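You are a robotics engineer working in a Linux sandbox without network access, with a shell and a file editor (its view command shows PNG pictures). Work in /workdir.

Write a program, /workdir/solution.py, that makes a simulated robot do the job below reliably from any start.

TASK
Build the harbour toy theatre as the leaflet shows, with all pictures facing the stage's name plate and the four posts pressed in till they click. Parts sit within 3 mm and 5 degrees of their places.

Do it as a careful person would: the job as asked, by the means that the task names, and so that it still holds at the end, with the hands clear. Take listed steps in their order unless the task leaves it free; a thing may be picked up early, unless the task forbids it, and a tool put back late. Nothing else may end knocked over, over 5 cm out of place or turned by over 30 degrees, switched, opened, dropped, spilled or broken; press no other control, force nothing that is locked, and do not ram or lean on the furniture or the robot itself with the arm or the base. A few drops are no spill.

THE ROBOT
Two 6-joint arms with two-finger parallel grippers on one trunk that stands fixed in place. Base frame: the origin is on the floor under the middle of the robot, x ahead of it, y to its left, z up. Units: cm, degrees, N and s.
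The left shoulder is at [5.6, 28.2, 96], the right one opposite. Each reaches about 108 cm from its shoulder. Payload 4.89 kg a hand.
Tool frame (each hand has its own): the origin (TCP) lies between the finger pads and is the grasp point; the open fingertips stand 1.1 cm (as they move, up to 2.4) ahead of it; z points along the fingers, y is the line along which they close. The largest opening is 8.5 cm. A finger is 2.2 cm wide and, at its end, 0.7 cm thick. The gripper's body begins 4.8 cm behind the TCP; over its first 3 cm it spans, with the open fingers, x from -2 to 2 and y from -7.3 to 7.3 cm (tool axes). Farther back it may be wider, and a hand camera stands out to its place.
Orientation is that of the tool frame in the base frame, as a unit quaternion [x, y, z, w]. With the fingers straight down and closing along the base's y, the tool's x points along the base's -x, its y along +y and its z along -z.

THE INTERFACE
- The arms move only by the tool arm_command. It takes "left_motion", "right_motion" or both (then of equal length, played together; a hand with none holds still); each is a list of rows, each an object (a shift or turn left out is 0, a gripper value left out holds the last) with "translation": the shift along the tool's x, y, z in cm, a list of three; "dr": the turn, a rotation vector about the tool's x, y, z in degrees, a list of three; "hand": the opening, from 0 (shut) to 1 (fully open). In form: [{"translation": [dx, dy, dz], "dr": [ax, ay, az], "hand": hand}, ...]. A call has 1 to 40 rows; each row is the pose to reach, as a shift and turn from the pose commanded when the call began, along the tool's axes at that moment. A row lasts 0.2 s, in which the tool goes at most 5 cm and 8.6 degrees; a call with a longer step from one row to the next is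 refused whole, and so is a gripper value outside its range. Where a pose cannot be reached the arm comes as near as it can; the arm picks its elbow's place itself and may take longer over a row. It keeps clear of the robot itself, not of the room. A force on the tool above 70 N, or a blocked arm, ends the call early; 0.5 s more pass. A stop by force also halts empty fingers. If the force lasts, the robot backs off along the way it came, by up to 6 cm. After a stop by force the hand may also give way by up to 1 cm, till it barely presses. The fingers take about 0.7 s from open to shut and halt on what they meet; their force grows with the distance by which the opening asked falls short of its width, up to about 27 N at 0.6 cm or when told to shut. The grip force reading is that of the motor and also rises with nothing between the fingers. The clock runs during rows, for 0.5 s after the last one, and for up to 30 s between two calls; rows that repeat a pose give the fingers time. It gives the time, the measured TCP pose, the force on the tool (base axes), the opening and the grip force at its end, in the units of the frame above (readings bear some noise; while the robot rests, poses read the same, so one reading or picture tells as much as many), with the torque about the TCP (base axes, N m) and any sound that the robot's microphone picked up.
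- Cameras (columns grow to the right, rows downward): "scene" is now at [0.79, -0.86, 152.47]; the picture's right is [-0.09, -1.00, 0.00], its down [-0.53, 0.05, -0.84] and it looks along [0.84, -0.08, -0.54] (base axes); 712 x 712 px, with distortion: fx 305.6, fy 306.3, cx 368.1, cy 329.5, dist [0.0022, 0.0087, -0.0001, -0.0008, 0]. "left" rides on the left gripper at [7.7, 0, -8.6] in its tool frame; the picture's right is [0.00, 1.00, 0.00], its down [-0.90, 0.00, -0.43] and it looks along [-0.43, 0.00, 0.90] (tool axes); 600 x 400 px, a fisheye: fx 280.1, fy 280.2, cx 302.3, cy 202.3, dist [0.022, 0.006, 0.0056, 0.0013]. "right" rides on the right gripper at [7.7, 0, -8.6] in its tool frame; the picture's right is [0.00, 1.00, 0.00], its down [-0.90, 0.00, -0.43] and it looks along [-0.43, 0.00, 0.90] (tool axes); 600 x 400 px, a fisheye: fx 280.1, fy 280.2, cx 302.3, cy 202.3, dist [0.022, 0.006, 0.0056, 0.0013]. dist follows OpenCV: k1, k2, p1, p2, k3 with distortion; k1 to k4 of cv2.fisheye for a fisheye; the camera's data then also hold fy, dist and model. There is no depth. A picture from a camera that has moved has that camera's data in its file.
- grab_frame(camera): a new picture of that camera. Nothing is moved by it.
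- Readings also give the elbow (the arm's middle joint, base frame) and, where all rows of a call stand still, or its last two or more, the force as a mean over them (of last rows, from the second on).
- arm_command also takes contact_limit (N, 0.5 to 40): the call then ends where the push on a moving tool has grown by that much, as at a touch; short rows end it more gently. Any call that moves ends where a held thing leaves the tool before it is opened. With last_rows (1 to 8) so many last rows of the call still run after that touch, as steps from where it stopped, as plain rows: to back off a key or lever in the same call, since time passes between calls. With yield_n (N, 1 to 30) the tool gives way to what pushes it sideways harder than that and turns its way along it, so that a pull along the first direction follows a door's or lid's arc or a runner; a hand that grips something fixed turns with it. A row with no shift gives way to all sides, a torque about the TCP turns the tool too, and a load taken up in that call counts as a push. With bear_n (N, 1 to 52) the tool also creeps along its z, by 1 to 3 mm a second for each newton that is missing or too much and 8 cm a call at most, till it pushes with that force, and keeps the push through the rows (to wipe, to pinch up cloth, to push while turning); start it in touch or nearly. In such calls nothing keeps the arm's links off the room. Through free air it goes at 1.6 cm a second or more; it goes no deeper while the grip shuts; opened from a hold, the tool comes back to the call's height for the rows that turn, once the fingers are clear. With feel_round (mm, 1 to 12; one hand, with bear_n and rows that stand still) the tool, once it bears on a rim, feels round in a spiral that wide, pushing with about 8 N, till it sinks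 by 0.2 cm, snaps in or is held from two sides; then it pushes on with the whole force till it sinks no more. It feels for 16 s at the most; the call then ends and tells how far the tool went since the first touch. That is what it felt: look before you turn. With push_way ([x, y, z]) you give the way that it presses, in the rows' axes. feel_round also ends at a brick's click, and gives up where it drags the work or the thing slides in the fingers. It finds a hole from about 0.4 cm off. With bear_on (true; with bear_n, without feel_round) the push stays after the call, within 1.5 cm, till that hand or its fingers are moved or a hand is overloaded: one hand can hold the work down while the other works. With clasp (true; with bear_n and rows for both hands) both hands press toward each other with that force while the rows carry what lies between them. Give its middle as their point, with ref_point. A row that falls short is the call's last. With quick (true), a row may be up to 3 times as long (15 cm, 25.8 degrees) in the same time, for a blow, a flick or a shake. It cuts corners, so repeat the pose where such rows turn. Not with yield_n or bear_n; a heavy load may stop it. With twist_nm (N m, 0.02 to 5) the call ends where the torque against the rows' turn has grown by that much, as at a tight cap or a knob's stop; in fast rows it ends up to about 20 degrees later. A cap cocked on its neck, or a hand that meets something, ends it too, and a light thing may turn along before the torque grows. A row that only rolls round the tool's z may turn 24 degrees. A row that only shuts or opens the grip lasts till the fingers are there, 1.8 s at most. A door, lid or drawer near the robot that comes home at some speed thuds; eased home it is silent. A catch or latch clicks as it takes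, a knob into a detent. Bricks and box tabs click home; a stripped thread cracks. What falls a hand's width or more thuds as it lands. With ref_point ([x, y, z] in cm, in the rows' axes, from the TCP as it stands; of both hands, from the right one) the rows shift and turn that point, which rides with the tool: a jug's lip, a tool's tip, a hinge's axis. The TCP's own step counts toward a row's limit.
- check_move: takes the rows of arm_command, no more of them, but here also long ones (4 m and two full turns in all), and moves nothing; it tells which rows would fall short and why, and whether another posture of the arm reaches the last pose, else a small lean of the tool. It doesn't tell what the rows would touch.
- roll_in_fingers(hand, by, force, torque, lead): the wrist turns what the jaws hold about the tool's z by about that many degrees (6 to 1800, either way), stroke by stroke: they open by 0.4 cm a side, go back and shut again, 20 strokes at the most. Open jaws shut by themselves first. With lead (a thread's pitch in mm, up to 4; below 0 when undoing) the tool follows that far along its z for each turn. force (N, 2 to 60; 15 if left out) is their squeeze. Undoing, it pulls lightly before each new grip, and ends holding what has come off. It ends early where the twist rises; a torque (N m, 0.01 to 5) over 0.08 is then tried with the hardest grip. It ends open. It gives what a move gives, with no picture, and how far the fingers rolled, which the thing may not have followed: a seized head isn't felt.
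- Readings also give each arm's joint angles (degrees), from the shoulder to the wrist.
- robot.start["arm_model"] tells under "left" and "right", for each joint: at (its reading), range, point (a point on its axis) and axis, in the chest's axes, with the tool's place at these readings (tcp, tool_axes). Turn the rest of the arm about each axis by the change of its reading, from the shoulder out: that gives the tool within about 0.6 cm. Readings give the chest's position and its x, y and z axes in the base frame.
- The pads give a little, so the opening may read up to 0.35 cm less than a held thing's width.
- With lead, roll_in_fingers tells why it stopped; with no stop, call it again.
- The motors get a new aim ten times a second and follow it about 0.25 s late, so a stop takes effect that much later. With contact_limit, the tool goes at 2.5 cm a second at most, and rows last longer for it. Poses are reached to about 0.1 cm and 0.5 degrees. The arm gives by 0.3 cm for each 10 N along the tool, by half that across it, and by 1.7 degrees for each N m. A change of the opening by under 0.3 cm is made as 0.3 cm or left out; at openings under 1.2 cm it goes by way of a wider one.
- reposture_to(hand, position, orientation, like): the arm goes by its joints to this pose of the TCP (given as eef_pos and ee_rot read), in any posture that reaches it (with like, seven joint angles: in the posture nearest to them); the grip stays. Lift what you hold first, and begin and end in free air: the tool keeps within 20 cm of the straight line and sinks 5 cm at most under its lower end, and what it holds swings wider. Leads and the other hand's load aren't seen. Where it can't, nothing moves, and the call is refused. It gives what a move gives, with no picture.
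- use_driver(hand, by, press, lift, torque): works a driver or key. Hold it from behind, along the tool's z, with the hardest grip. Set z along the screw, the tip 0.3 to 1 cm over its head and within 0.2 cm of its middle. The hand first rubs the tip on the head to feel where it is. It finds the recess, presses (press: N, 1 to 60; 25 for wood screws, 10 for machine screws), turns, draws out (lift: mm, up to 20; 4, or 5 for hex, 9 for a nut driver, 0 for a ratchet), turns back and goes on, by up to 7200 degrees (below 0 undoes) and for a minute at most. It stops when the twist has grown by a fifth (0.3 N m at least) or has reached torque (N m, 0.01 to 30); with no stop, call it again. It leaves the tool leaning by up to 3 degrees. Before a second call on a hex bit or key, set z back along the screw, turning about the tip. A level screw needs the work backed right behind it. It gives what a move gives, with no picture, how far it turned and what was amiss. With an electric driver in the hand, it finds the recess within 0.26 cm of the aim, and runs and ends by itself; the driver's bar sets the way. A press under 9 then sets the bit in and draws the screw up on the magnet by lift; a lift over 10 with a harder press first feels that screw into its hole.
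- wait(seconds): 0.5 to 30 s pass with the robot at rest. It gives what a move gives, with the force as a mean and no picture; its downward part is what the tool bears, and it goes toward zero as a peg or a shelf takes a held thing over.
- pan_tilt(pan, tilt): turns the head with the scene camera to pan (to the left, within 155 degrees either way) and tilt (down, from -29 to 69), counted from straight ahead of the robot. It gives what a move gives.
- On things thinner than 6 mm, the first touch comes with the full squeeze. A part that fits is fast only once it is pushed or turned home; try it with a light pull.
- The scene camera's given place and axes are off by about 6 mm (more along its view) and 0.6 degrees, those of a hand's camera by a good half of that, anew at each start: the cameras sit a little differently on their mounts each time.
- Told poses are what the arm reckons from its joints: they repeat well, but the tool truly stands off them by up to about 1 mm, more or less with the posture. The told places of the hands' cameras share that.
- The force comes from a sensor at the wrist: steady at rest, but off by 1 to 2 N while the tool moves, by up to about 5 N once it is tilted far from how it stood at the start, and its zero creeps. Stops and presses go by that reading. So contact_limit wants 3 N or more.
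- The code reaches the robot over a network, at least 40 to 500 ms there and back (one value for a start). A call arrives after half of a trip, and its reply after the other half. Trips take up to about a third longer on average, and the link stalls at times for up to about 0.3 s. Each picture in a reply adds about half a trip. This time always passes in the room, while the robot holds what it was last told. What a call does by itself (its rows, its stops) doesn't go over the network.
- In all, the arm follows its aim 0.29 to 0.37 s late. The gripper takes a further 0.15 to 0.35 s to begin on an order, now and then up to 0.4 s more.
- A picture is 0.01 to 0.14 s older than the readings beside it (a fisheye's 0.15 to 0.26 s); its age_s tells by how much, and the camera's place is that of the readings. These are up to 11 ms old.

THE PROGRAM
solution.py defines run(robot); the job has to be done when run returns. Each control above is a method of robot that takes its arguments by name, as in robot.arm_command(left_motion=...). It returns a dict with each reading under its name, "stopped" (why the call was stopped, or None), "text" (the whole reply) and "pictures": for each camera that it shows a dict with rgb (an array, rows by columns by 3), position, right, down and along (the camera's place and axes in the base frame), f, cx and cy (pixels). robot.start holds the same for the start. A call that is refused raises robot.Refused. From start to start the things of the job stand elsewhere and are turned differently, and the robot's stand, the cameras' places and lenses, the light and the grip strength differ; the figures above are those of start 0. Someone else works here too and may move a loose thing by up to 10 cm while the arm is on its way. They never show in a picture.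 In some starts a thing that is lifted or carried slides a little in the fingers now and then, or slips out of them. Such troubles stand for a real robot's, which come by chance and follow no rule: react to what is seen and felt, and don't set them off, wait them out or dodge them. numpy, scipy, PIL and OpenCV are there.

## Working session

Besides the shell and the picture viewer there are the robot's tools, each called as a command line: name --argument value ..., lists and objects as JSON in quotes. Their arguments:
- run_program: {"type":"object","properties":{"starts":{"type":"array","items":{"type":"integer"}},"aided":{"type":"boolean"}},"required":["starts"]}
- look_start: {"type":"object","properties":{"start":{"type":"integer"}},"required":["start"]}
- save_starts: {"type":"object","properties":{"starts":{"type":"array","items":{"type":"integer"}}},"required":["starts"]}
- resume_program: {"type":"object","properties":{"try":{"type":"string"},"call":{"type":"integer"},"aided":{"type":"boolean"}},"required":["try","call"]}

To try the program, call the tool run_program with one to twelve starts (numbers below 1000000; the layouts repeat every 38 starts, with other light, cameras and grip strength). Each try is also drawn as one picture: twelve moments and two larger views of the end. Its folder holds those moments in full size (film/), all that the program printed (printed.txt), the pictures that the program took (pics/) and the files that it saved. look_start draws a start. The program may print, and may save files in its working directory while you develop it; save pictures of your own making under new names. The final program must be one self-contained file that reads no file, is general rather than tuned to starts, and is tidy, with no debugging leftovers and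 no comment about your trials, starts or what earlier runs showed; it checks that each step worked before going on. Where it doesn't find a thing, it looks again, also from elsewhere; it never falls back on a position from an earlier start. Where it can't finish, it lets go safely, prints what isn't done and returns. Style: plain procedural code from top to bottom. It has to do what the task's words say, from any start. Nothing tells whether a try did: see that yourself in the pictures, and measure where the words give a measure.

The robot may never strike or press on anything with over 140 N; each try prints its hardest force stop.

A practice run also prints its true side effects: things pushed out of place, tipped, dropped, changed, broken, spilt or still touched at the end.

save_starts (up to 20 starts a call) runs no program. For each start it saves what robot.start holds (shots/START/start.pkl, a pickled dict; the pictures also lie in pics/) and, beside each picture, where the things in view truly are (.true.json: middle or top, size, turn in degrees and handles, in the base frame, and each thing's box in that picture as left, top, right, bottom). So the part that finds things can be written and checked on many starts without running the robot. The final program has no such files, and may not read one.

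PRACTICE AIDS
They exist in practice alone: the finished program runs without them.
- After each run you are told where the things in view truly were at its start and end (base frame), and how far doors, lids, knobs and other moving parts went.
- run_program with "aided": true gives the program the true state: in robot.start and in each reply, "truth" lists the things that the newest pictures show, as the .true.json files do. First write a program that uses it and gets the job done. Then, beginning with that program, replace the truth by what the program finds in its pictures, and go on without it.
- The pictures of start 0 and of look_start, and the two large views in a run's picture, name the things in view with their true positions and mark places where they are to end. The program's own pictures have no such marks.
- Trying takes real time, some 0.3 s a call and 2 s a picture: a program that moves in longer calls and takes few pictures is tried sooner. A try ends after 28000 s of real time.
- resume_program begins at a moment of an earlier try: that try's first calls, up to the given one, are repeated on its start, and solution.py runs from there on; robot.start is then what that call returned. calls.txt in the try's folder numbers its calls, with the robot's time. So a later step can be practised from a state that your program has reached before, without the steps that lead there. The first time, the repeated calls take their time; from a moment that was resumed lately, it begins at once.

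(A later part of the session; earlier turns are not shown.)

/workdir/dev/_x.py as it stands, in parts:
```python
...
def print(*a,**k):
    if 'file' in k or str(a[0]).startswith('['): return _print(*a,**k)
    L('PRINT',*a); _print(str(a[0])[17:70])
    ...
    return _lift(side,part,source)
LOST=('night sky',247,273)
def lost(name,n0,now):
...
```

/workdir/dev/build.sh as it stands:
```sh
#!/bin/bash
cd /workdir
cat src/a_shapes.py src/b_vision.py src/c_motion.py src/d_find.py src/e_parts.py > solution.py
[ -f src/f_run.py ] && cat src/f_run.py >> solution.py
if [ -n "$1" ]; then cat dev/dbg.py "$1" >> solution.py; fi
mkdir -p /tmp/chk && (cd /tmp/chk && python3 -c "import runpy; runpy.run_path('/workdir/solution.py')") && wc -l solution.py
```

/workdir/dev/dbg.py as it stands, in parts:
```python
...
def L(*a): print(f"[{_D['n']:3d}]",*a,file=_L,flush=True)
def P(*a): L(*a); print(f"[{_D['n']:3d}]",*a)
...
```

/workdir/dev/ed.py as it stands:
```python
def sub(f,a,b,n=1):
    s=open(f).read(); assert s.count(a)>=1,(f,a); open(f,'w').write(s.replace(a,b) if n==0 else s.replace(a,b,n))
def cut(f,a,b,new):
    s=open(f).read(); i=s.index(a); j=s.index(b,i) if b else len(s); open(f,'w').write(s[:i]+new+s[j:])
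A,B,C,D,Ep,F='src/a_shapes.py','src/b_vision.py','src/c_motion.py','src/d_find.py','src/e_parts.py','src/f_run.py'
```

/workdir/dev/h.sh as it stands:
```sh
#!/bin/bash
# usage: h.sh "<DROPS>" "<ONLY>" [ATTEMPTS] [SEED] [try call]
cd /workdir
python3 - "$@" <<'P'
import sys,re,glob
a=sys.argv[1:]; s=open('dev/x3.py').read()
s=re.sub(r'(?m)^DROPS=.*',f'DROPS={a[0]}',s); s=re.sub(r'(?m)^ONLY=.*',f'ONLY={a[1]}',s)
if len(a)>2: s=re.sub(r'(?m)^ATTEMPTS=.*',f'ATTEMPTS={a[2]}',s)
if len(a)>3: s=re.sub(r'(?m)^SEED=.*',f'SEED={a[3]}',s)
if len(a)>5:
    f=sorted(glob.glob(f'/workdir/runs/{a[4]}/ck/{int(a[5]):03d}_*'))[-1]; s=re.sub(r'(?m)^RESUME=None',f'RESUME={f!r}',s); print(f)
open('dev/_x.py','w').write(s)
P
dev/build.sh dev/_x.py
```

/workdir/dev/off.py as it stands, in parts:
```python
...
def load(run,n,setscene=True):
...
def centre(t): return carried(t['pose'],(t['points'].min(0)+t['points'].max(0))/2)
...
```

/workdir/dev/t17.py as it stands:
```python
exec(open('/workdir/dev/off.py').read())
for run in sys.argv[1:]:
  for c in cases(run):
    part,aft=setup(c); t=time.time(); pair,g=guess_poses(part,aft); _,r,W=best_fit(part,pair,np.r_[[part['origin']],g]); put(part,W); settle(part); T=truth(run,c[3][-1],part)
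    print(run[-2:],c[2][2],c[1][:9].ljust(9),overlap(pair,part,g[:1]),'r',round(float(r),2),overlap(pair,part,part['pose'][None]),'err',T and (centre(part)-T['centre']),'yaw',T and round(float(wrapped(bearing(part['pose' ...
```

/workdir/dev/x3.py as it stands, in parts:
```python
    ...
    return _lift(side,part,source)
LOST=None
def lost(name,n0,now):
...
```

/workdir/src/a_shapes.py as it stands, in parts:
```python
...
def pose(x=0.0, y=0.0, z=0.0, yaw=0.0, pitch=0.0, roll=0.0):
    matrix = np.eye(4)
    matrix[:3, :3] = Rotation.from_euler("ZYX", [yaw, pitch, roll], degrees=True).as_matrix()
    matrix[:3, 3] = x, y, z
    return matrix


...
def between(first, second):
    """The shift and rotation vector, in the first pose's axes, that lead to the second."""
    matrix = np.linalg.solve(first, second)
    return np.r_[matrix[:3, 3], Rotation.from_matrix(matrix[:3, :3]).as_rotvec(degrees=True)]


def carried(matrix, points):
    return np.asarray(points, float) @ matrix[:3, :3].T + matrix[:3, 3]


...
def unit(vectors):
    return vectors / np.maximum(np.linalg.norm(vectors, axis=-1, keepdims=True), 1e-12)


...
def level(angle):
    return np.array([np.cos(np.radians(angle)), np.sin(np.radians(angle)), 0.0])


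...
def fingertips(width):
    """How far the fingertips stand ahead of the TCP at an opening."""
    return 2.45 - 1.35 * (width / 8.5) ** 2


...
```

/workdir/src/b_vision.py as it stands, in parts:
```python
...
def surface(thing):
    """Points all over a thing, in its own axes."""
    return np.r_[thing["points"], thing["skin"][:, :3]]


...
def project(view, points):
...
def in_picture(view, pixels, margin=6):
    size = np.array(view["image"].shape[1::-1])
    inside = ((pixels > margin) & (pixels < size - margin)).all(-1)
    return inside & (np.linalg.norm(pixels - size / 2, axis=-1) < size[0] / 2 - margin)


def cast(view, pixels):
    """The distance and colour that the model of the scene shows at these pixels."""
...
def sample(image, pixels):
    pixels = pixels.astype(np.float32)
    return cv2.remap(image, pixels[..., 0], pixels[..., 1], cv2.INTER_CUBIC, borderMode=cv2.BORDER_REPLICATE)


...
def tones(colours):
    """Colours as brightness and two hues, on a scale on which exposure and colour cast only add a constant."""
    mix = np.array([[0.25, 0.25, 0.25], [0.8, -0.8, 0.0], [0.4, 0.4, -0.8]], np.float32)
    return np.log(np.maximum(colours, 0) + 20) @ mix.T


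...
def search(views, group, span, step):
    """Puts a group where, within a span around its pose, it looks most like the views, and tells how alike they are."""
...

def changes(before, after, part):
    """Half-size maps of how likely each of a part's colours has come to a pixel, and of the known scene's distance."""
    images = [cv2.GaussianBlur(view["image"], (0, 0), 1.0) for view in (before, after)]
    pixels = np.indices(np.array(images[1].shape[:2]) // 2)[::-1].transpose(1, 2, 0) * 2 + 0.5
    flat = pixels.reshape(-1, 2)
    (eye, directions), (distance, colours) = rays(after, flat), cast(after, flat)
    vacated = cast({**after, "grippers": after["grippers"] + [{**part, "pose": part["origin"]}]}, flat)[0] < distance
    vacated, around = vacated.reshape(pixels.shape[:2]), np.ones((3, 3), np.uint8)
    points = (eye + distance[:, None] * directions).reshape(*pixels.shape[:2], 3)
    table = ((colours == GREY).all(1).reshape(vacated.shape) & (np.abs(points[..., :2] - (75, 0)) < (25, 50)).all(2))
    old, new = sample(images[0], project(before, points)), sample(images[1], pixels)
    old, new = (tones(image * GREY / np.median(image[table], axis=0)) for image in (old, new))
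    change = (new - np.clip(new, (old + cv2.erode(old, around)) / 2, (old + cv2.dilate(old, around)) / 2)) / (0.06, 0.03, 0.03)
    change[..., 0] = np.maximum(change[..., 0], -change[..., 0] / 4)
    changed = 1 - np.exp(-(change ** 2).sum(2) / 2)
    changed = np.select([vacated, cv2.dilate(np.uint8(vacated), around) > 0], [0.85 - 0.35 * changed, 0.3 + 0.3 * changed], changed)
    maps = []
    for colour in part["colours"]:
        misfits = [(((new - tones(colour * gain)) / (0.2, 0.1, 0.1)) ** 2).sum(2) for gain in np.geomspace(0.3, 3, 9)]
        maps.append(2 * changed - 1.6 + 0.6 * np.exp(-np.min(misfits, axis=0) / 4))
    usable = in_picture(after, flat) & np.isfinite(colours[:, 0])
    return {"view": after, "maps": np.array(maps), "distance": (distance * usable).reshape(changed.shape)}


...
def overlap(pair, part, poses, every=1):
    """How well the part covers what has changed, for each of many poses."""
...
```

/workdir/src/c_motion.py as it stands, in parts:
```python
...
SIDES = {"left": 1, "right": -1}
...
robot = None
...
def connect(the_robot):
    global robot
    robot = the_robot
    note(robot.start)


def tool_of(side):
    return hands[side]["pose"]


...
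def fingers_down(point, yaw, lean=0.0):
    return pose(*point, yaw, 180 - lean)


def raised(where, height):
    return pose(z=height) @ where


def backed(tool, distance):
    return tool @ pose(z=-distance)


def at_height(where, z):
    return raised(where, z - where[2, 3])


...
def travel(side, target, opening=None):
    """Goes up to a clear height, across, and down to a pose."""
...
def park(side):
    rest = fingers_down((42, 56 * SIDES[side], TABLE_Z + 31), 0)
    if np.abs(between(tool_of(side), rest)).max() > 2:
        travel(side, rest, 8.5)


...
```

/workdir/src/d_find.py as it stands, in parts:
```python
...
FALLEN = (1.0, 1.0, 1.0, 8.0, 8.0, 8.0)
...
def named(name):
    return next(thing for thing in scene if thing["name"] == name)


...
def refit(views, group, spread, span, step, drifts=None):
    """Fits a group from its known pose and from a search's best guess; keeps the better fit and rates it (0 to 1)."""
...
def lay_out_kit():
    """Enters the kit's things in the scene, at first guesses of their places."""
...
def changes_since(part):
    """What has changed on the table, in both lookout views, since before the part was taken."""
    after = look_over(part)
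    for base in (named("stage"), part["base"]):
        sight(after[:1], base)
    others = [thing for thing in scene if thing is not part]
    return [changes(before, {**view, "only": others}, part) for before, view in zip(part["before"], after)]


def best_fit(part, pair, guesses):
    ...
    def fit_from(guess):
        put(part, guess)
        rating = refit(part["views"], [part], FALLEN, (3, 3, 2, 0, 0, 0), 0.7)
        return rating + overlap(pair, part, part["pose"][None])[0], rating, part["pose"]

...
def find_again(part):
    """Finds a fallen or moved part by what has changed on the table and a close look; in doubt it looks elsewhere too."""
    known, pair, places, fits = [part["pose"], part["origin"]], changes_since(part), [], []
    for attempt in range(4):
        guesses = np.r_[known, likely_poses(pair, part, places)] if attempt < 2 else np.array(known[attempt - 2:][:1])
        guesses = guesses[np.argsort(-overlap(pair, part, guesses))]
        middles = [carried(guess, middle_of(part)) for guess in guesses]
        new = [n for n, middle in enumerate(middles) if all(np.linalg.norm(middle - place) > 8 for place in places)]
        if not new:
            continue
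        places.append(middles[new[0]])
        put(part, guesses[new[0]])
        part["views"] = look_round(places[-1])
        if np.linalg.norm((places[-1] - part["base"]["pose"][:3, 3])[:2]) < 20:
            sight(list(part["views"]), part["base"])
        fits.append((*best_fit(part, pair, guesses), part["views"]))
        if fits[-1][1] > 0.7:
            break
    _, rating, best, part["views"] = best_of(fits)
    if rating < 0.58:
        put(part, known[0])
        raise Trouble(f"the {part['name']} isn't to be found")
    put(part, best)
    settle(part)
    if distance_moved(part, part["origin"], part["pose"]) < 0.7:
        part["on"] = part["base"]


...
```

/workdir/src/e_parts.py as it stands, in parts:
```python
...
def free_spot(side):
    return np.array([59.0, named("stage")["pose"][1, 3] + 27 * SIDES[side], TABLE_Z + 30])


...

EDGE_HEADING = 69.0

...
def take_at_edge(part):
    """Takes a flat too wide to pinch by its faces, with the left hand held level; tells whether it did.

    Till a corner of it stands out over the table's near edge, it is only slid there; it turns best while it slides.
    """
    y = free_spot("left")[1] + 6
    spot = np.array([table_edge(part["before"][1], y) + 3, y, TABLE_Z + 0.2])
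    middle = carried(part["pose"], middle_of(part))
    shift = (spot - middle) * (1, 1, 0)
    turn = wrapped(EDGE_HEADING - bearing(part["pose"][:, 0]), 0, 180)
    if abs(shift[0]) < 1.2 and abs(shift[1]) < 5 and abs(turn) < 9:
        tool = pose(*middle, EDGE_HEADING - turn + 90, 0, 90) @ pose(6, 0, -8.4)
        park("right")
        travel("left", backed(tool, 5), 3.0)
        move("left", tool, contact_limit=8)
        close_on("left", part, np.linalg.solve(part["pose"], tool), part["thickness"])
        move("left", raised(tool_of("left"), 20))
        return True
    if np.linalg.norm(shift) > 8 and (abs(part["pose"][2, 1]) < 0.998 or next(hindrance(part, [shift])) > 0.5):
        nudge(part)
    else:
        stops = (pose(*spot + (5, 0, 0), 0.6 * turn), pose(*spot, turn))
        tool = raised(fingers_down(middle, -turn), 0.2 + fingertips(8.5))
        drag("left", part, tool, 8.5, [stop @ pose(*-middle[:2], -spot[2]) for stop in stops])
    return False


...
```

```bash
cd /workdir && cut -c1-330 runs/032_start85/log.txt | grep -v "^\[...\] \(align\|search\|refit\)" | grep -v "arm_command l {} .* w 8.51    t" | sed -n 9,60p
```

```text
[274] END let_go
[277] likely_poses ('GUESS', 'night sky', [247, 248, 276, 277], ([0.48, 0.48, 0.46, 0.45]), ([50.83, 22.86, 74.27]), ([-89.42,   0.97,  90.85]), ([50.7, 23.0, 74.2], -90.0, 90, 'ERR', 0.21))
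[283] best_fit ('FOUND', 'night sky', [279, 281, 283], 1.21, 0.75, ([50.57, 22.93, 74.35]), ([90.07,  0.31, 90.36]), ([50.7, 23.0, 74.2], -90.0, 90, 'ERR', 0.21))
[283] choose_grasp ('GRASP', 'night sky', None)
[283] BEGIN take_at_edge
[286] arm_command l {'contact_limit': 5} [50.64, 22.95, 75.5] F [0.2, -0.3, 0.0] w 8.51 stopped in row 3 (left hand): the force on the tool changed by as much as w   t 729.8
[287] TRUTHMOVE night sky flat [52.7, 29.3, 74.2] -102.0 90 by 6.6
[287] arm_command l {'bear_n': 9} [52.58, 29.4, 75.47] F [-0.67, -3.35, 7.91] w 8.58    t 732.7
[288] TRUTHMOVE night sky flat [47.8, 29.7, 74.2] -111.0 90 by 4.9
[288] arm_command l {'bear_n': 9} [47.77, 29.63, 75.44] F [2.31, 0.11, 9.27] w 8.61    t 735.3
[289] END take_at_edge
[293] likely_poses ('GUESS', 'night sky', [247, 248, 292, 293], ([0.35, 0.34, 0.33, 0.33]), ([86.34, 27.26, 75.81]), ([96.73,  2.22, 85.09]), ([47.8, 29.8, 74.2], -111.0, 90, 'ERR', 38.66))
[299] best_fit ('FOUND', 'night sky', [295, 297, 299], 0.91, 0.68, ([88.39, 27.73, 75.41]), ([-83.1 ,  -3.75,  86.89]), ([47.8, 29.8, 74.2], -111.0, 90, 'ERR', 40.66))
[299] likely_poses ('GUESS', 'night sky', [247, 248, 292, 293], ([0.36, 0.36, 0.36, 0.35]), ([47.03, 29.5 , 75.56]), ([-110.63,    4.88,   95.56]), ([47.8, 29.8, 74.2], -111.0, 90, 'ERR', 1.59))
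[305] best_fit ('FOUND', 'night sky', [301, 303, 305], 1.11, 0.77, ([47.66, 29.66, 74.32]), ([-110.71,   -0.65,   89.82]), ([47.8, 29.8, 74.2], -111.0, 90, 'ERR', 0.23))
[305] choose_grasp ('GRASP', 'night sky', None)
[305] BEGIN take_at_edge
[306] arm_command l {} [41.05, 19.04, 97.38] F [-0.1, 1.5, -1.6] w 3.01  left hand out of reach, approached as far as the arm can: row 9 (row 9: the arm would meet the robot's body; short by 1.2 cm and 8.0 degrees)  t 798.7
[306] PRINT Trouble with the night sky: the left arm fell short of [37. 19. 97.]: None.
[306] BEGIN let_go
[307] END let_go
[310] likely_poses ('GUESS', 'night sky', [247, 248, 309, 310], ([0.36, 0.32, 0.32, 0.32]), ([86.33, 27.34, 75.64]), ([96.44,  2.76, 86.83]), ([47.8, 29.8, 74.2], -111.0, 90, 'ERR', 38.64))
[316] best_fit ('FOUND', 'night sky', [312, 314, 316], 0.9, 0.71, ([88.43, 27.63, 75.25]), ([97.16,  0.36, 92.2 ]), ([47.8, 29.8, 74.2], -111.0, 90, 'ERR', 40.7))
[316] choose_grasp ('GRASP', 'night sky', None)
[316] BEGIN take_at_edge
[319] arm_command l {'contact_limit': 5} [88.45, 27.7, 77.03] F [-0.5, -0.1, -0.3] w 8.51 stopped in row 2 (left hand): the force on the tool changed by as much as w   t 844.3
[320] TRUTHMOVE night sky flat [44.0, 27.1, 0.2] -107.0 90 by 74.1
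[320] TRUTHMOVE scenery holder [50.6, 29.9, 74.9] -99.0 0 by 35.3
[320] arm_command l {'bear_n': 9} [52.92, 29.7, 76.98] F [5.06, 0.16, 8.6] w 8.61  heard: thud, thud  t 851.8
[321] TRUTHMOVE scenery holder [45.3, 30.4, 74.9] -110.0 0 by 5.3
[321] arm_command l {'bear_n': 9} [47.48, 29.52, 76.96] F [4.68, -1.52, 9.02] w 8.61    t 854.8
[322] END take_at_edge
[326] likely_poses ('GUESS', 'night sky', [247, 248, 325, 326], ([0.42, 0.42, 0.42, 0.42]), ([41.47, 27.7 , 79.76]), ([149.32,  17.43,  59.85]), ([44.0, 27.1, 0.2], -107.0, 90, 'ERR', 79.6))
[332] best_fit ('FOUND', 'night sky', [328, 330, 332], 0.66, 0.33, ([48.22, 30.68, 75.13]), ([-109.42,   -1.12,   89.46]), ([44.0, 27.1, 0.2], -107.0, 90, 'ERR', 75.13))
[332] likely_poses ('GUESS', 'night sky', [247, 248, 325, 326], ([0.42, 0.42, 0.42, 0.42]), ([41.69, 27.98, 79.22]), ([152.15,  16.48,  62.34]), ([44.0, 27.1, 0.2], -107.0, 90, 'ERR', 79.06))
[338] best_fit ('FOUND', 'night sky', [334, 336, 338], 0.42, 0.0, ([41.69, 27.98, 79.22]), ([152.15,  16.48,  62.34]), ([44.0, 27.1, 0.2], -107.0, 90, 'ERR', 79.06))
[338] PRINT Trouble with the night sky: the night sky isn't to be found.
[338] GAVE UP the night sky can't be set in its place
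[338] BEGIN let_go
[339] END let_go
[339] DONE
```

View /workdir/runs/032_start85/film.png

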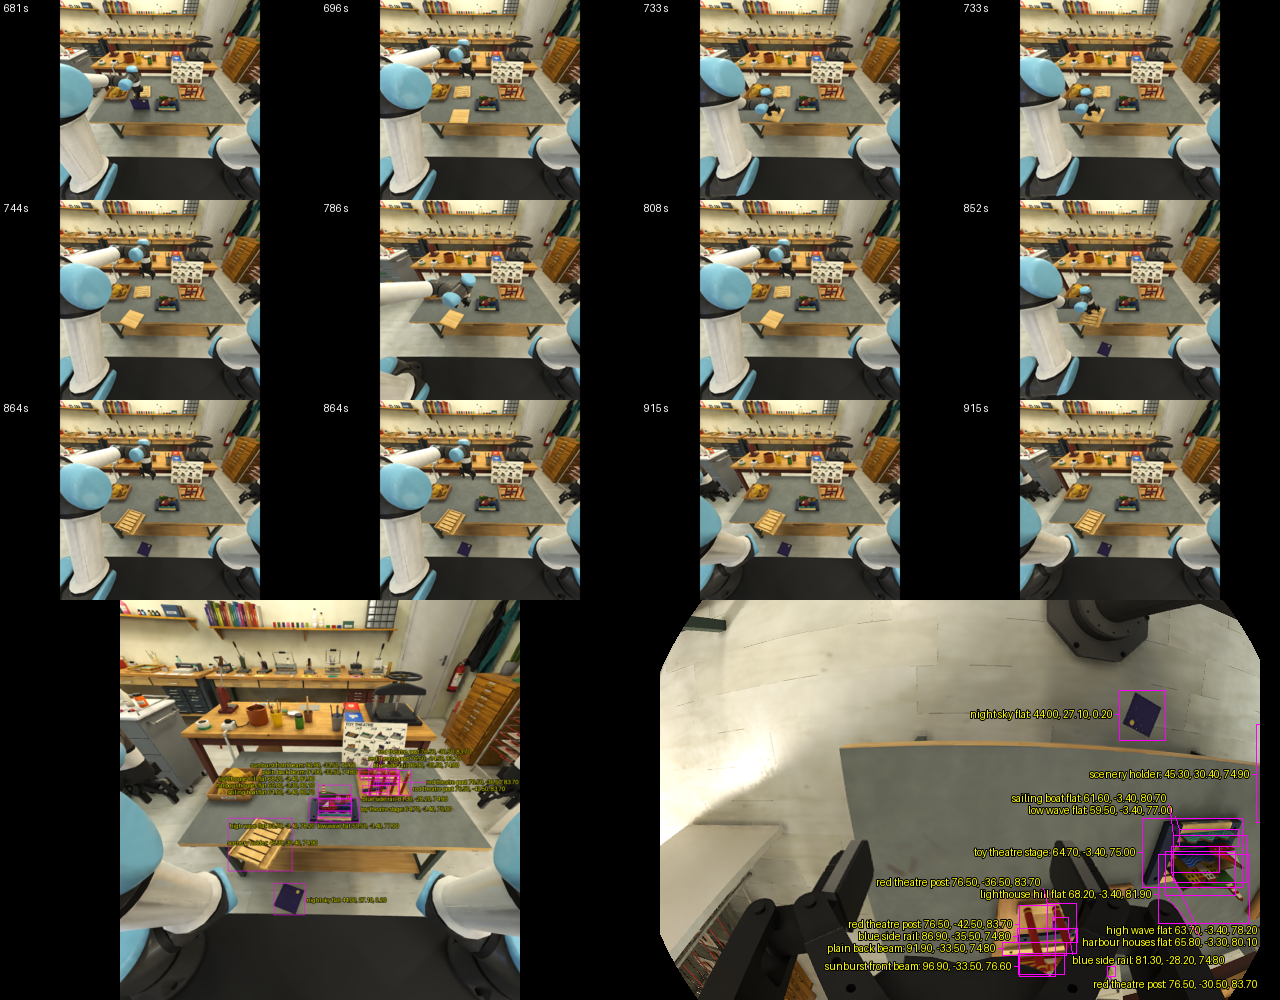

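```bash
cd /workdir && cat > dev/x5.py <<'P'
def run(r):
    connect(r); lay_out_kit()
    for s in SIDES: park(s)
    def ok(side,edge,y,heading):
        tool=pose(edge+3,y,74.2,heading+(90 if heading>0 else -90),0,90 if heading>0 else -90)@pose(6,0,-8.4)
        b=backed(tool,5); start=fingers_down((b[0,3]+8,b[1,3]+(8 if heading>0 else -8),100),0)
        poses=[start,at_height(b,100),b,tool,raised(tool,20)]
        rows=[{'translation':s[:3].tolist(),'dr':s[3:].tolist()} for s in (between(tool_of(side),p) for p in poses)]
        try: t=robot.check_move(**{side+'_motion':rows})['text']
        except robot.Refused as e: t='REF '+str(e)
        L(side,edge,y,heading,t[:400].replace('\n',' | '))
        return 'B' if 'body' in t else 'J' if 'at its end' in t else '?' if 'short' in t and 'no row' not in t.lower() else '.'
    for side,ys,hs in (('left',(30,35,40,45),(55,62,69,76,83,90)),('right',(18,22,26),(40,46,52,58,64,70))):
        for edge in (43.5,47,51):
            P(side,edge,' '.join(''.join(ok(side,edge,y,h) for h in hs) for y in ys))
P
dev/build.sh dev/x5.py
cat > dev/t25.py <<'P'
exec(open('/workdir/dev/off.py').read())
def presence(views, part):
    others, gains = [thing for thing in scene if thing is not part], []
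    points = carried(part["pose"], surface(part))
    points = points + np.random.default_rng(0).normal(0, 0.4, points.shape)
    for view in views:
        pixels = project(view, points)
        present, absent = (tones(cast({**view, "only": things}, pixels)[1]) for things in (scene, others))
        usable = in_picture(view, pixels) & np.isfinite(absent[:, 0])
        seen = sample(tones(view["image"]), pixels[None])[0]
        seen, present, absent = (unit((tone[usable] - tone[usable].mean(0)).ravel()) for tone in (seen, present, absent))
        gains.append([seen @ present, seen@absent])
    return np.mean(gains,0)
for run in sys.argv[1:]:
  for l in open(f'/workdir/runs/{run}/log.txt'):
    m=re.search(r"'FOUND', '(.*?)', \[(.*?)\], ([0-9.]*).*?\(\[([^\]]*,[^\]]*)\]\), \(\[([^\]]*)\]\), (.*)",l)
    if not m: continue
    ns=eval(m[2]); vs=[load(run,n) for n in ns]; part=named(m[1]); c=np.array(eval(m[4])); e=eval(m[5])
    W=pose(0,0,0,*e); part['pose']=W; W[:3,3]=c-centre(part)
    g=presence(vs,part)
    print(run[:3],ns[0],m[1][:9].ljust(9),m[3],g,round(g[0]-g[1],2),m[6][-14:])
P
cp runs/028_start85/v/24[78].pkl runs/032_start85/v/; python3 dev/t25.py 026_start5 027_start26 027_start7 028_start43 028_start92 022_start23 023_start24 032_start85; python3 dev/t25.py 031_start85 | head -6
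```

```text
1906 solution.py
026 98 low wave  1.01 [0.72 0.  ] 0.72  'ERR', 0.07))
026 154 sailing b 1.38 [0.91 0.15] 0.76  'ERR', 0.15))
026 179 sailing b 1.44 [ 0.92 -0.  ] 0.92  'ERR', 0.07))
026 257 high wave 1.28 [ 0.53 -0.  ] 0.53  'ERR', 0.09))
026 329 harbour h 1.13 [ 0.82 -0.04] 0.86  'ERR', 0.05))
026 392 lighthous 1.23 [0.85 0.04] 0.82  'ERR', 0.08))
026 447 night sky 0.55 [0.19 0.15] 0.04  'ERR', 4.79))
026 462 night sky 1.13 [0.72 0.07] 0.66  'ERR', 0.13))
027 93 post 1    0.95 [0.84 0.12] 0.72  'ERR', 0.12))
027 142 post 2    1.25 [ 0.87 -0.01] 0.87 , 'ERR', 0.1))
027 207 post 3    0.92 [0.85 0.18] 0.66  'ERR', 0.12))
027 257 post 4    1.23 [0.85 0.16] 0.69  'ERR', 0.09))
027 325 rail 1    0.81 [0.78 0.  ] 0.78  'ERR', 0.22))
027 340 rail 1    1.35 [0.82 0.04] 0.78  'ERR', 0.09))
027 391 rail 2    1.07 [ 0.86 -0.  ] 0.86  'ERR', 0.01))
027 442 sunburst  1.19 [0.84 0.14] 0.69  'ERR', 0.06))
027 510 plain bea 1.36 [ 0.63 -0.  ] 0.63  'ERR', 0.08))
027 92 post 1    0.91 [0.85 0.12] 0.73  'ERR', 0.17))
027 142 post 2    0.46 [0.48 0.51] -0.02 'ERR', 22.93))
027 148 post 2    0.21 [ 0.01 -0.  ] 0.01 'ERR', 27.14))
027 154 post 2    0.21 [0.37 0.39] -0.02  'ERR', 23.0))
027 165 post 2    0.45 [0.22 0.19] 0.03 'ERR', 41.45))
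027 172 post 2    0.16 [0.06 0.07] -0.01 'ERR', 41.18))
027 178 post 2    0.38 [0.2  0.22] -0.02 'ERR', 43.44))
028 242 lighthous 0.92 [0.69 0.14] 0.56 None)
028 524 sunburst  0.75 [0.53 0.  ] 0.53 None)
022 92 low wave  0.15 [0.34 0.3 ] 0.05 'ERR', 19.19))
022 98 low wave  0.11 [0.87 0.92] -0.05 'ERR', 20.08))
022 104 low wave  0.13 [0.88 0.93] -0.04 'ERR', 20.08))
022 133 harbour h 0.88 [0.79 0.13] 0.66  'ERR', 0.08))
022 157 post 3    0.92 [0.86 0.19] 0.67  'ERR', 0.12))
022 181 rail 1    0.5 [ 0.26 -0.06] 0.32 , 'ERR', 0.5))
022 204 plain bea 0.75 [0.67 0.  ] 0.67  'ERR', 0.19))
023 92 low wave  0.98 [0.73 0.  ] 0.73  'ERR', 0.09))
023 336 post 1    0.9 [0.85 0.24] 0.61  'ERR', 0.14))
023 429 post 3    0.7 [0.58 0.23] 0.35  'ERR', 2.24))
032 279 night sky 1.21 [0.54 0.  ] 0.54  'ERR', 0.21))
032 295 night sky 0.91 [0.5  0.62] -0.12 'ERR', 40.66))
032 301 night sky 1.11 [ 0.58 -0.  ] 0.58  'ERR', 0.23))
032 312 night sky 0.9 [0.59 0.62] -0.03  'ERR', 40.7))
032 328 night sky 0.66 [0.22 0.  ] 0.22 'ERR', 75.13))
032 334 night sky 0.42 [0. 0.] 0.0 'ERR', 79.06))
031 279 night sky 1.21 [0.55 0.  ] 0.55  'ERR', 0.21))
031 295 night sky 0.89 [0.29 0.57] -0.29 'ERR', 38.15))
031 310 night sky 0.96 [0.34 0.77] -0.42 'ERR', 28.92))
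031 325 night sky 0.98 [0.4  0.73] -0.33 'ERR', 28.31))
031 340 night sky 1.1 [0.51 0.69] -0.19 'ERR', 22.44))
031 355 night sky 1.31 [0.35 0.77] -0.42 'ERR', 20.18))
```

run_program --starts '[0]'

```text
start 0: the program ran to its end; ended at 53 s after 128 calls; force stops 0; side effects: none; picture: runs/033_start0/film.png
truly, at the start (base frame, cm): toy theatre stage middle [79.5, 1.3, 75.0], turned 172.0 degrees; low wave flat middle [80.9, 27.5, 76.8], turned -74.0 degrees; sailing boat flat middle [87.6, 29.4, 80.5], turned -74.0 degrees; high wave flat middle [77.5, 26.5, 78.0], turned -74.0 degrees; harbour houses flat middle [84.2, 28.5, 79.9], turned -74.0 degrees; lighthouse hill flat middle [91.0, 30.4, 81.7], turned -74.0 degrees; night sky flat middle [94.3, 31.4, 82.4], turned -74.0 degrees; blue side rail middle [81.9, -31.5, 74.8], turned -91.0 degrees; blue side rail middle [86.9, -35.5, 74.8], turned -89.0 degrees; plain back beam middle [91.9, -33.5, 74.8], turned -90.0 degrees; sunburst front beam middle [96.9, -33.5, 76.6], turned -90.0 degrees; red theatre post middle [76.5, -24.5, 83.7], turned -90.0 degrees; red theatre post middle [76.5, -30.5, 83.7], turned -90.0 degrees; red theatre post middle [76.5, -36.5, 83.7], turned -90.0 degrees; red theatre post middle [76.5, -42.5, 83.7], turned -90.0 degrees; scenery holder middle [85.9, 28.9, 74.9], turned -74.0 degrees
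truly, at the end (base frame, cm): toy theatre stage middle [79.5, 1.3, 75.0], turned 172.0 degrees; low wave flat middle [80.9, 27.5, 76.8], turned -74.0 degrees; sailing boat flat middle [87.6, 29.4, 80.5], turned -74.0 degrees; high wave flat middle [77.5, 26.5, 78.0], turned -74.0 degrees; harbour houses flat middle [84.2, 28.5, 79.9], turned -74.0 degrees; lighthouse hill flat middle [91.0, 30.4, 81.7], turned -74.0 degrees; night sky flat middle [94.3, 31.4, 82.4], turned -74.0 degrees; blue side rail middle [81.9, -31.5, 74.8], turned -91.0 degrees; blue side rail middle [86.9, -35.5, 74.8], turned -89.0 degrees; plain back beam middle [91.9, -33.5, 74.8], turned -90.0 degrees; sunburst front beam middle [96.9, -33.5, 76.6], turned -90.0 degrees; red theatre post middle [76.5, -24.5, 83.7], turned -90.0 degrees; red theatre post middle [76.5, -30.5, 83.7], turned -90.0 degrees; red theatre post middle [76.5, -36.5, 83.7], turned -90.0 degrees; red theatre post middle [76.5, -42.5, 83.7], turned -90.0 degrees
[  0] left 43.5 BBB... BBBB.. JBBBB. JJBBBB
[  0] left 47 BBBB.. BBBB.. JBBBB. JJBBBB
[  0] left 51 BBBB.. JBBBB. JJBBBB BJBBBB
[  0] right 43.5 BBBJJJ BBBJJJ BBBBJJ
[  0] right 47 BBJJJJ BBBJJJ BBB...
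[  0] right 51 BJJJJJ B..... B.....
```

```bash
cd /workdir && grep "left 47 30\|left 51 30" runs/033_start0/log.txt | cut -c1-330; sed -i "s/for side,ys,hs in .*/for side,ys,hs in (('left',(20,23,26,29,32),(68,72,76,80,84,88)),):/" dev/x5.py && dev/build.sh dev/x5.py
```

```text
[  0] left 47 30 55 left hand would fall short: row 2, 3, 4, 5 (row 2: the arm would meet the robot's body; short by 3.6 cm and 30.0 degrees; no clear posture reaches the last pose from here; it does with the tool turned by [-12.0, 9.0, 0.0] degrees about the base axes)
[  0] left 47 30 62 left hand would fall short: row 2, 3, 4, 5 (row 2: the arm would meet the robot's body; short by 3.7 cm and 30.0 degrees; no clear posture reaches the last pose from here; it does with the tool turned by [0.0, 0.0, 15.0] degrees about the base axes)
[  0] left 47 30 69 left hand would fall short: row 2, 3, 4, 5 (row 2: the arm would meet the robot's body; short by 2.9 cm and 24.0 degrees; no clear posture reaches the last pose from here; it does with the tool turned by [0.0, 0.0, 15.0] degrees about the base axes)
[  0] left 47 30 76 left hand would fall short: row 5 (row 5: the arm would meet the robot's body; short by 0.6 cm and 0.0 degrees; no clear posture reaches the last pose from here; it does with the tool turned by [-10.0, 3.0, 11.0] degrees about the base axes)
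[  0] left 47 30 83 every row is in reach
[  0] left 47 30 90 every row is in reach
[  0] left 51 30 55 left hand would fall short: row 2, 3, 4, 5 (row 2: the arm would meet the robot's body; short by 3.1 cm and 26.0 degrees; no clear posture reaches the last pose from here; it does with the tool turned by [-12.0, 9.0, 0.0] degrees about the base axes)
[  0] left 51 30 62 left hand would fall short: row 2, 3, 4, 5 (row 2: the arm would meet the robot's body; short by 3.7 cm and 30.0 degrees; no clear posture reaches the last pose from here; it does with the tool turned by [9.0, -5.0, -11.0] degrees about the base axes)
[  0] left 51 30 69 left hand would fall short: row 2, 3, 4, 5 (row 2: the arm would meet the robot's body; short by 3.5 cm and 28.0 degrees; no clear posture reaches the last pose from here; it does with the tool turned by [0.0, 0.0, 15.0] degrees about the base axes)
[  0] left 51 30 76 left hand would fall short: row 2, 3, 4, 5 (row 2: the arm would meet the robot's body; short by 2.1 cm and 17.0 degrees; no clear posture reaches the last pose from here; it does with the tool turned by [-10.0, 3.0, 11.0] degrees about the base axes)
[  0] left 51 30 83 every row is in reach
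[  0] left 51 30 90 every row is in reach
1906 solution.py
```

resume_program --try "033_start0" --call 2

```text
start 0: the program ran to its end; ended at 40 s after 90 calls; force stops 0; side effects: none; picture: runs/034_start0/film.png
truly, at the start (base frame, cm): toy theatre stage middle [79.5, 1.3, 75.0], turned 172.0 degrees; low wave flat middle [80.9, 27.5, 76.8], turned -74.0 degrees; sailing boat flat middle [87.6, 29.4, 80.5], turned -74.0 degrees; high wave flat middle [77.5, 26.5, 78.0], turned -74.0 degrees; harbour houses flat middle [84.2, 28.5, 79.9], turned -74.0 degrees; lighthouse hill flat middle [91.0, 30.4, 81.7], turned -74.0 degrees; night sky flat middle [94.3, 31.4, 82.4], turned -74.0 degrees; blue side rail middle [81.9, -31.5, 74.8], turned -91.0 degrees; blue side rail middle [86.9, -35.5, 74.8], turned -89.0 degrees; plain back beam middle [91.9, -33.5, 74.8], turned -90.0 degrees; sunburst front beam middle [96.9, -33.5, 76.6], turned -90.0 degrees; red theatre post middle [76.5, -24.5, 83.7], turned -90.0 degrees; red theatre post middle [76.5, -30.5, 83.7], turned -90.0 degrees; red theatre post middle [76.5, -36.5, 83.7], turned -90.0 degrees; red theatre post middle [76.5, -42.5, 83.7], turned -90.0 degrees; scenery holder middle [85.9, 28.9, 74.9], turned -74.0 degrees
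truly, at the end (base frame, cm): toy theatre stage middle [79.5, 1.3, 75.0], turned 172.0 degrees; low wave flat middle [80.9, 27.5, 76.8], turned -74.0 degrees; sailing boat flat middle [87.6, 29.4, 80.5], turned -74.0 degrees; high wave flat middle [77.5, 26.5, 78.0], turned -74.0 degrees; harbour houses flat middle [84.2, 28.5, 79.9], turned -74.0 degrees; lighthouse hill flat middle [91.0, 30.4, 81.7], turned -74.0 degrees; night sky flat middle [94.3, 31.4, 82.4], turned -74.0 degrees; blue side rail middle [81.9, -31.5, 74.8], turned -91.0 degrees; blue side rail middle [86.9, -35.5, 74.8], turned -89.0 degrees; plain back beam middle [91.9, -33.5, 74.8], turned -90.0 degrees; sunburst front beam middle [96.9, -33.5, 76.6], turned -90.0 degrees; red theatre post middle [76.5, -24.5, 83.7], turned -90.0 degrees; red theatre post middle [76.5, -30.5, 83.7], turned -90.0 degrees; red theatre post middle [76.5, -36.5, 83.7], turned -90.0 degrees; red theatre post middle [76.5, -42.5, 83.7], turned -90.0 degrees
[  0] left 43.5 ...... ...... B..... B..... BB....
[  0] left 47 ...... B..... BB.... BB.... BBB...
[  0] left 51 BB.... BB.... BBB... BBB... BBBB..
```

```bash
cd /workdir && python3 - <<'P'
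exec(open('dev/ed.py').read())
sub(Ep,"EDGE_HEADING = 69.0","EDGE_HEADING = 60.0")
sub(Ep,'y = free_spot("left")[1] + 6','y = free_spot("left")[1] + 1')
sub(Ep,'''abs(shift[1]) < 5 and abs(turn) < 9:
        tool = pose(*middle, EDGE_HEADING - turn + 90, 0, 90) @ pose(6, 0, -8.4)''','''abs(shift[1]) < 3 and abs(turn) < 10:
        corner = middle + 7.9 * level(EDGE_HEADING - turn + 135)
        tool = backed(pose(*corner, 171, 0, 90), fingertips(part["thickness"]))''')
sub(Ep,'travel("left", backed(tool, 5), 3.0)','travel("left", backed(tool, 5.5), 3.0)')
sub(B,'''def changes(before, after, part):''','''def without(view, part):
    """The view, to be compared with the scene as it would be without that part."""
    return {**view, "only": [thing for thing in scene if thing is not part]}


def presence(views, part):
    """How much more the views look like the scene with the part than like the scene without it (about 0 to 1)."""
    points = carried(part["pose"], surface(part))
    points, gains = points + np.random.default_rng(0).normal(0, 0.4, points.shape), []
    for view in views:
        pixels = project(view, points)
        colours = [sample(view["image"], pixels[None])[0], cast(view, pixels)[1], cast(without(view, part), pixels)[1]]
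        usable = in_picture(view, pixels) & np.isfinite(colours[2][:, 0])
        if usable.any():
            seen, present, absent = (unit((tone - tone.mean(0)).ravel()) for tone in tones(np.array(colours)[:, usable]))
            gains.append(seen @ (present - absent))
    return sum(gains) / len(views)


def changes(before, after, part):''')
sub(D,'''    others = [thing for thing in scene if thing is not part]
    return [changes(before, {**view, "only": others}, part) for before, view in zip(part["before"], after)]''','''    return [changes(before, without(view, part), part) for before, view in zip(part["before"], after)]''')
sub(D,'''        rating = refit(part["views"], [part], FALLEN, (3, 3, 2, 0, 0, 0), 0.7)
''','''        rating = (refit(part["views"], [part], FALLEN, (3, 3, 2, 0, 0, 0), 0.7) + presence(part["views"], part)) / 2
''')
sub(D,"return rating + overlap(pair, part, part[\"pose\"][None])[0], rating","return rating + overlap(pair, part, part[\"pose\"][None])[0] / 2, rating")
sub(D,"if fits[-1][1] > 0.7:","if fits[-1][1] > 0.55:")
sub(D,"if rating < 0.58:","if rating < 0.42:")
P
(python3 dev/t17.py 026_start5 027_start26 2>&1 | cut -c1-170) > /tmp/o1.txt & cd /workdir && (python3 dev/t17.py 027_start7 028_start43 028_start92 022_start23 023_start24 032_start85 2>&1 | cut -c1-170) > /tmp/o2.txt; wait; cat /tmp/o1.txt /tmp/o2.txt
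```

```text
t5 95 low wave  [0.31] r 0.74 [0.24] err [ 0.04  0.02 -0.  ] yaw 0.4 tilt 0 0 20
t5 151 sailing b [0.53] r 0.82 [0.47] err [-0.01  0.12  0.31] yaw -0.4 tilt 32 32 21
t5 176 sailing b [0.53] r 0.91 [0.53] err [0.01 0.06 0.  ] yaw 0.1 tilt 90 90 19
t5 254 high wave [0.57] r 0.63 [0.55] err [-0.08  0.01  0.  ] yaw -0.5 tilt 90 90 20
t5 326 harbour h [0.36] r 0.83 [0.33] err [ 0.04 -0.02 -0.05] yaw 0.2 tilt 0 0 23
t5 389 lighthous [0.42] r 0.82 [0.4] err [-0.02  0.   -0.03] yaw 0.2 tilt 0 0 23
t5 444 night sky [0.36] r 0.2 [0.25] err [ 3.91  0.32 -5.45] yaw 4.7 tilt 106 3 18
t5 459 night sky [0.36] r 0.74 [0.31] err [0.06 0.04 0.13] yaw 0.2 tilt 0 0 19
26 90 post 1    [0.07] r 0.8 [0.06] err [0.04 0.05 0.08] yaw -1.0 tilt 0 0 19
26 139 post 2    [0.34] r 0.9 [0.33] err [0.03 0.08 0.  ] yaw 89.9 tilt 90 90 19
26 204 post 3    [0.06] r 0.79 [0.03] err [0.02 0.02 0.01] yaw 33.0 tilt 0 0 18
26 254 post 4    [0.35] r 0.78 [0.33] err [0.   0.08 0.05] yaw 81.4 tilt 90 88 18
26 322 rail 1    [0.13] r 0.84 [-0.08] err [-0.13  0.13  0.17] yaw 0.5 tilt 0 0 16
26 337 rail 1    [0.43] r 0.88 [0.02] err [-0.05  0.05  0.2 ] yaw 0.4 tilt 0 0 13
26 388 rail 2    [0.19] r 0.9 [0.14] err [ 0.04 -0.01  0.14] yaw 0.7 tilt 0 0 13
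26 439 sunburst  [0.4] r 0.75 [0.34] err [-0.06  0.02  0.29] yaw 0.3 tilt 91 92 19
26 507 plain bea [0.53] r 0.78 [0.48] err [0.05 0.04 0.21] yaw 0.0 tilt 0 180 15
t7 89 post 1    [0.08] r 0.79 [0.06] err [ 0.13 -0.03  0.12] yaw 29.0 tilt 0 0 21
t7 139 post 2    [0.] r 0.04 [0.] err [46.32 24.93 -9.3 ] yaw 33.2 tilt 90 0 11
t7 161 post 2    [0.01] r 0.28 [0.] err [35.9  19.91 -9.3 ] yaw -66.4 tilt 90 0 14
43 239 lighthous [0.23] r 0.65 [0.17] err None yaw None tilt 3 None 20
92 521 sunburst  [0.12] r 0.59 [0.09] err None yaw None tilt 0 None 21
23 89 low wave  [0.04] r 0.0 [0.02] err [-0.62 -0.68 -0.29] yaw -1.3 tilt 174 0 8
23 130 harbour h [0.58] r 0.76 [0.54] err [ 0.04 -0.07  0.1 ] yaw 0.3 tilt 24 24 26
23 154 post 3    [0.3] r 0.79 [0.28] err [ 0.09 -0.07  0.21] yaw -88.5 tilt 95 96 19
23 178 rail 1    [0.45] r 0.56 [0.4] err [ 0.1  -0.04 -0.01] yaw -0.1 tilt 89 88 17
23 201 plain bea [0.26] r 0.77 [0.23] err [ 0.25 -0.03 -0.15] yaw 0.4 tilt 0 0 16
24 89 low wave  [0.28] r 0.75 [0.21] err [ 0.09  0.05 -0.  ] yaw -0.3 tilt 0 0 18
24 333 post 1    [0.06] r 0.74 [0.03] err [ 0.13 -0.    0.16] yaw 3.0 tilt 0 0 19
24 426 post 3    [0.21] r 0.73 [0.11] err [0.09 0.04 0.36] yaw 90.0 tilt 90 91 19
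85 276 night sky [0.48] r 0.65 [0.46] err [-0.13 -0.07  0.  ] yaw 0.1 tilt 90 90 16
85 292 night sky [0.35] r 0.28 [0.22] err [39.88 -2.59  1.25] yaw 28.4 tilt 90 90 15
85 292 night sky [0.35] r 0.25 [0.19] err [37.89 -2.18  0.97] yaw -49.0 tilt 90 90 14
85 309 night sky [0.35] r 0.18 [0.28] err [39.06 -2.1   1.51] yaw 27.2 tilt 91 90 15
85 325 night sky [0.42] r 0.26 [0.38] err [-1.04  1.34 78.04] yaw 87.4 tilt 112 90 17
85 325 night sky [0.42] r 0.0 [0.4] err [-2.31  0.9  79.76] yaw 78.7 tilt 65 90 8
```

```bash
cd /workdir && grep -n "^LOST" dev/x3.py; grep -n "def presence\|def without" src/*.py; sed -i "s/^LOST=None/LOST=('night sky',247,273)/" dev/x3.py && dev/h.sh "{}" "[6]" 3 0 028_start85 243 && sed -i "s/^LOST=('night sky',247,273)/LOST=None/" dev/x3.py
```

```text
51:LOST=None
src/b_vision.py:290:def without(view, part):
src/b_vision.py:295:def presence(views, part):
/workdir/runs/028_start85/ck/243_6_install.pkl
1998 solution.py
```

resume_program --try "028_start85" --call 273 --aided true

```text
start 85: the program ran to its end; ended at 895 s after 72 calls; force stops 0; side effects: none; picture: runs/035_start85/film.png
truly, at the start (base frame, cm): toy theatre stage middle [93.2, -2.1, 75.0], turned -89.0 degrees; low wave flat middle [80.6, 26.6, 76.8], turned -83.0 degrees; sailing boat flat middle [87.6, 27.5, 80.5], turned -83.0 degrees; high wave flat middle [77.1, 26.2, 78.0], turned -83.0 degrees; harbour houses flat middle [84.1, 27.1, 79.9], turned -83.0 degrees; lighthouse hill flat middle [91.0, 28.0, 81.7], turned -83.0 degrees; night sky flat middle [94.5, 28.4, 82.4], turned -83.0 degrees; blue side rail middle [81.3, -28.2, 74.8], turned -77.0 degrees; blue side rail middle [86.9, -35.5, 74.8], turned -89.0 degrees;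 plain back beam middle [91.9, -33.5, 74.8], turned -90.0 degrees; sunburst front beam middle [96.9, -33.5, 76.6], turned -90.0 degrees; red theatre post middle [76.5, -24.5, 83.7], turned -90.0 degrees; red theatre post middle [76.5, -30.5, 83.7], turned -90.0 degrees; red theatre post middle [76.5, -36.5, 83.7], turned -90.0 degrees; red theatre post middle [76.5, -42.5, 83.7], turned -90.0 degrees; scenery holder middle [85.8, 27.3, 74.9], turned -83.0 degrees
truly, at the end (base frame, cm): toy theatre stage middle [64.7, -3.4, 75.0], turned -90.0 degrees; low wave flat middle [59.5, -3.4, 77.0], turned -90.0 degrees; sailing boat flat middle [61.6, -3.4, 80.7], turned -90.0 degrees; high wave flat middle [63.7, -3.4, 78.2], turned -90.0 degrees; harbour houses flat middle [65.8, -3.3, 80.1], turned -90.0 degrees; lighthouse hill flat middle [68.2, -3.4, 81.9], turned -90.0 degrees; night sky flat middle [69.9, -3.4, 82.6], turned -90.0 degrees; blue side rail middle [81.3, -28.2, 74.8], turned -77.0 degrees; blue side rail middle [86.9, -35.5, 74.8], turned -89.0 degrees; plain back beam middle [91.9, -33.5, 74.8], turned -90.0 degrees; sunburst front beam middle [96.9, -33.5, 76.6], turned -90.0 degrees; red theatre post middle [76.5, -24.5, 83.7], turned -90.0 degrees; red theatre post middle [76.5, -30.5, 83.7], turned -90.0 degrees; red theatre post middle [76.5, -36.5, 83.7], turned -90.0 degrees; red theatre post middle [76.5, -42.5, 83.7], turned -90.0 degrees; theatre frame tray middle [86.5, -33.5, 74.8], turned -90.0 degrees
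night sky: lost.
[345] DONE
```

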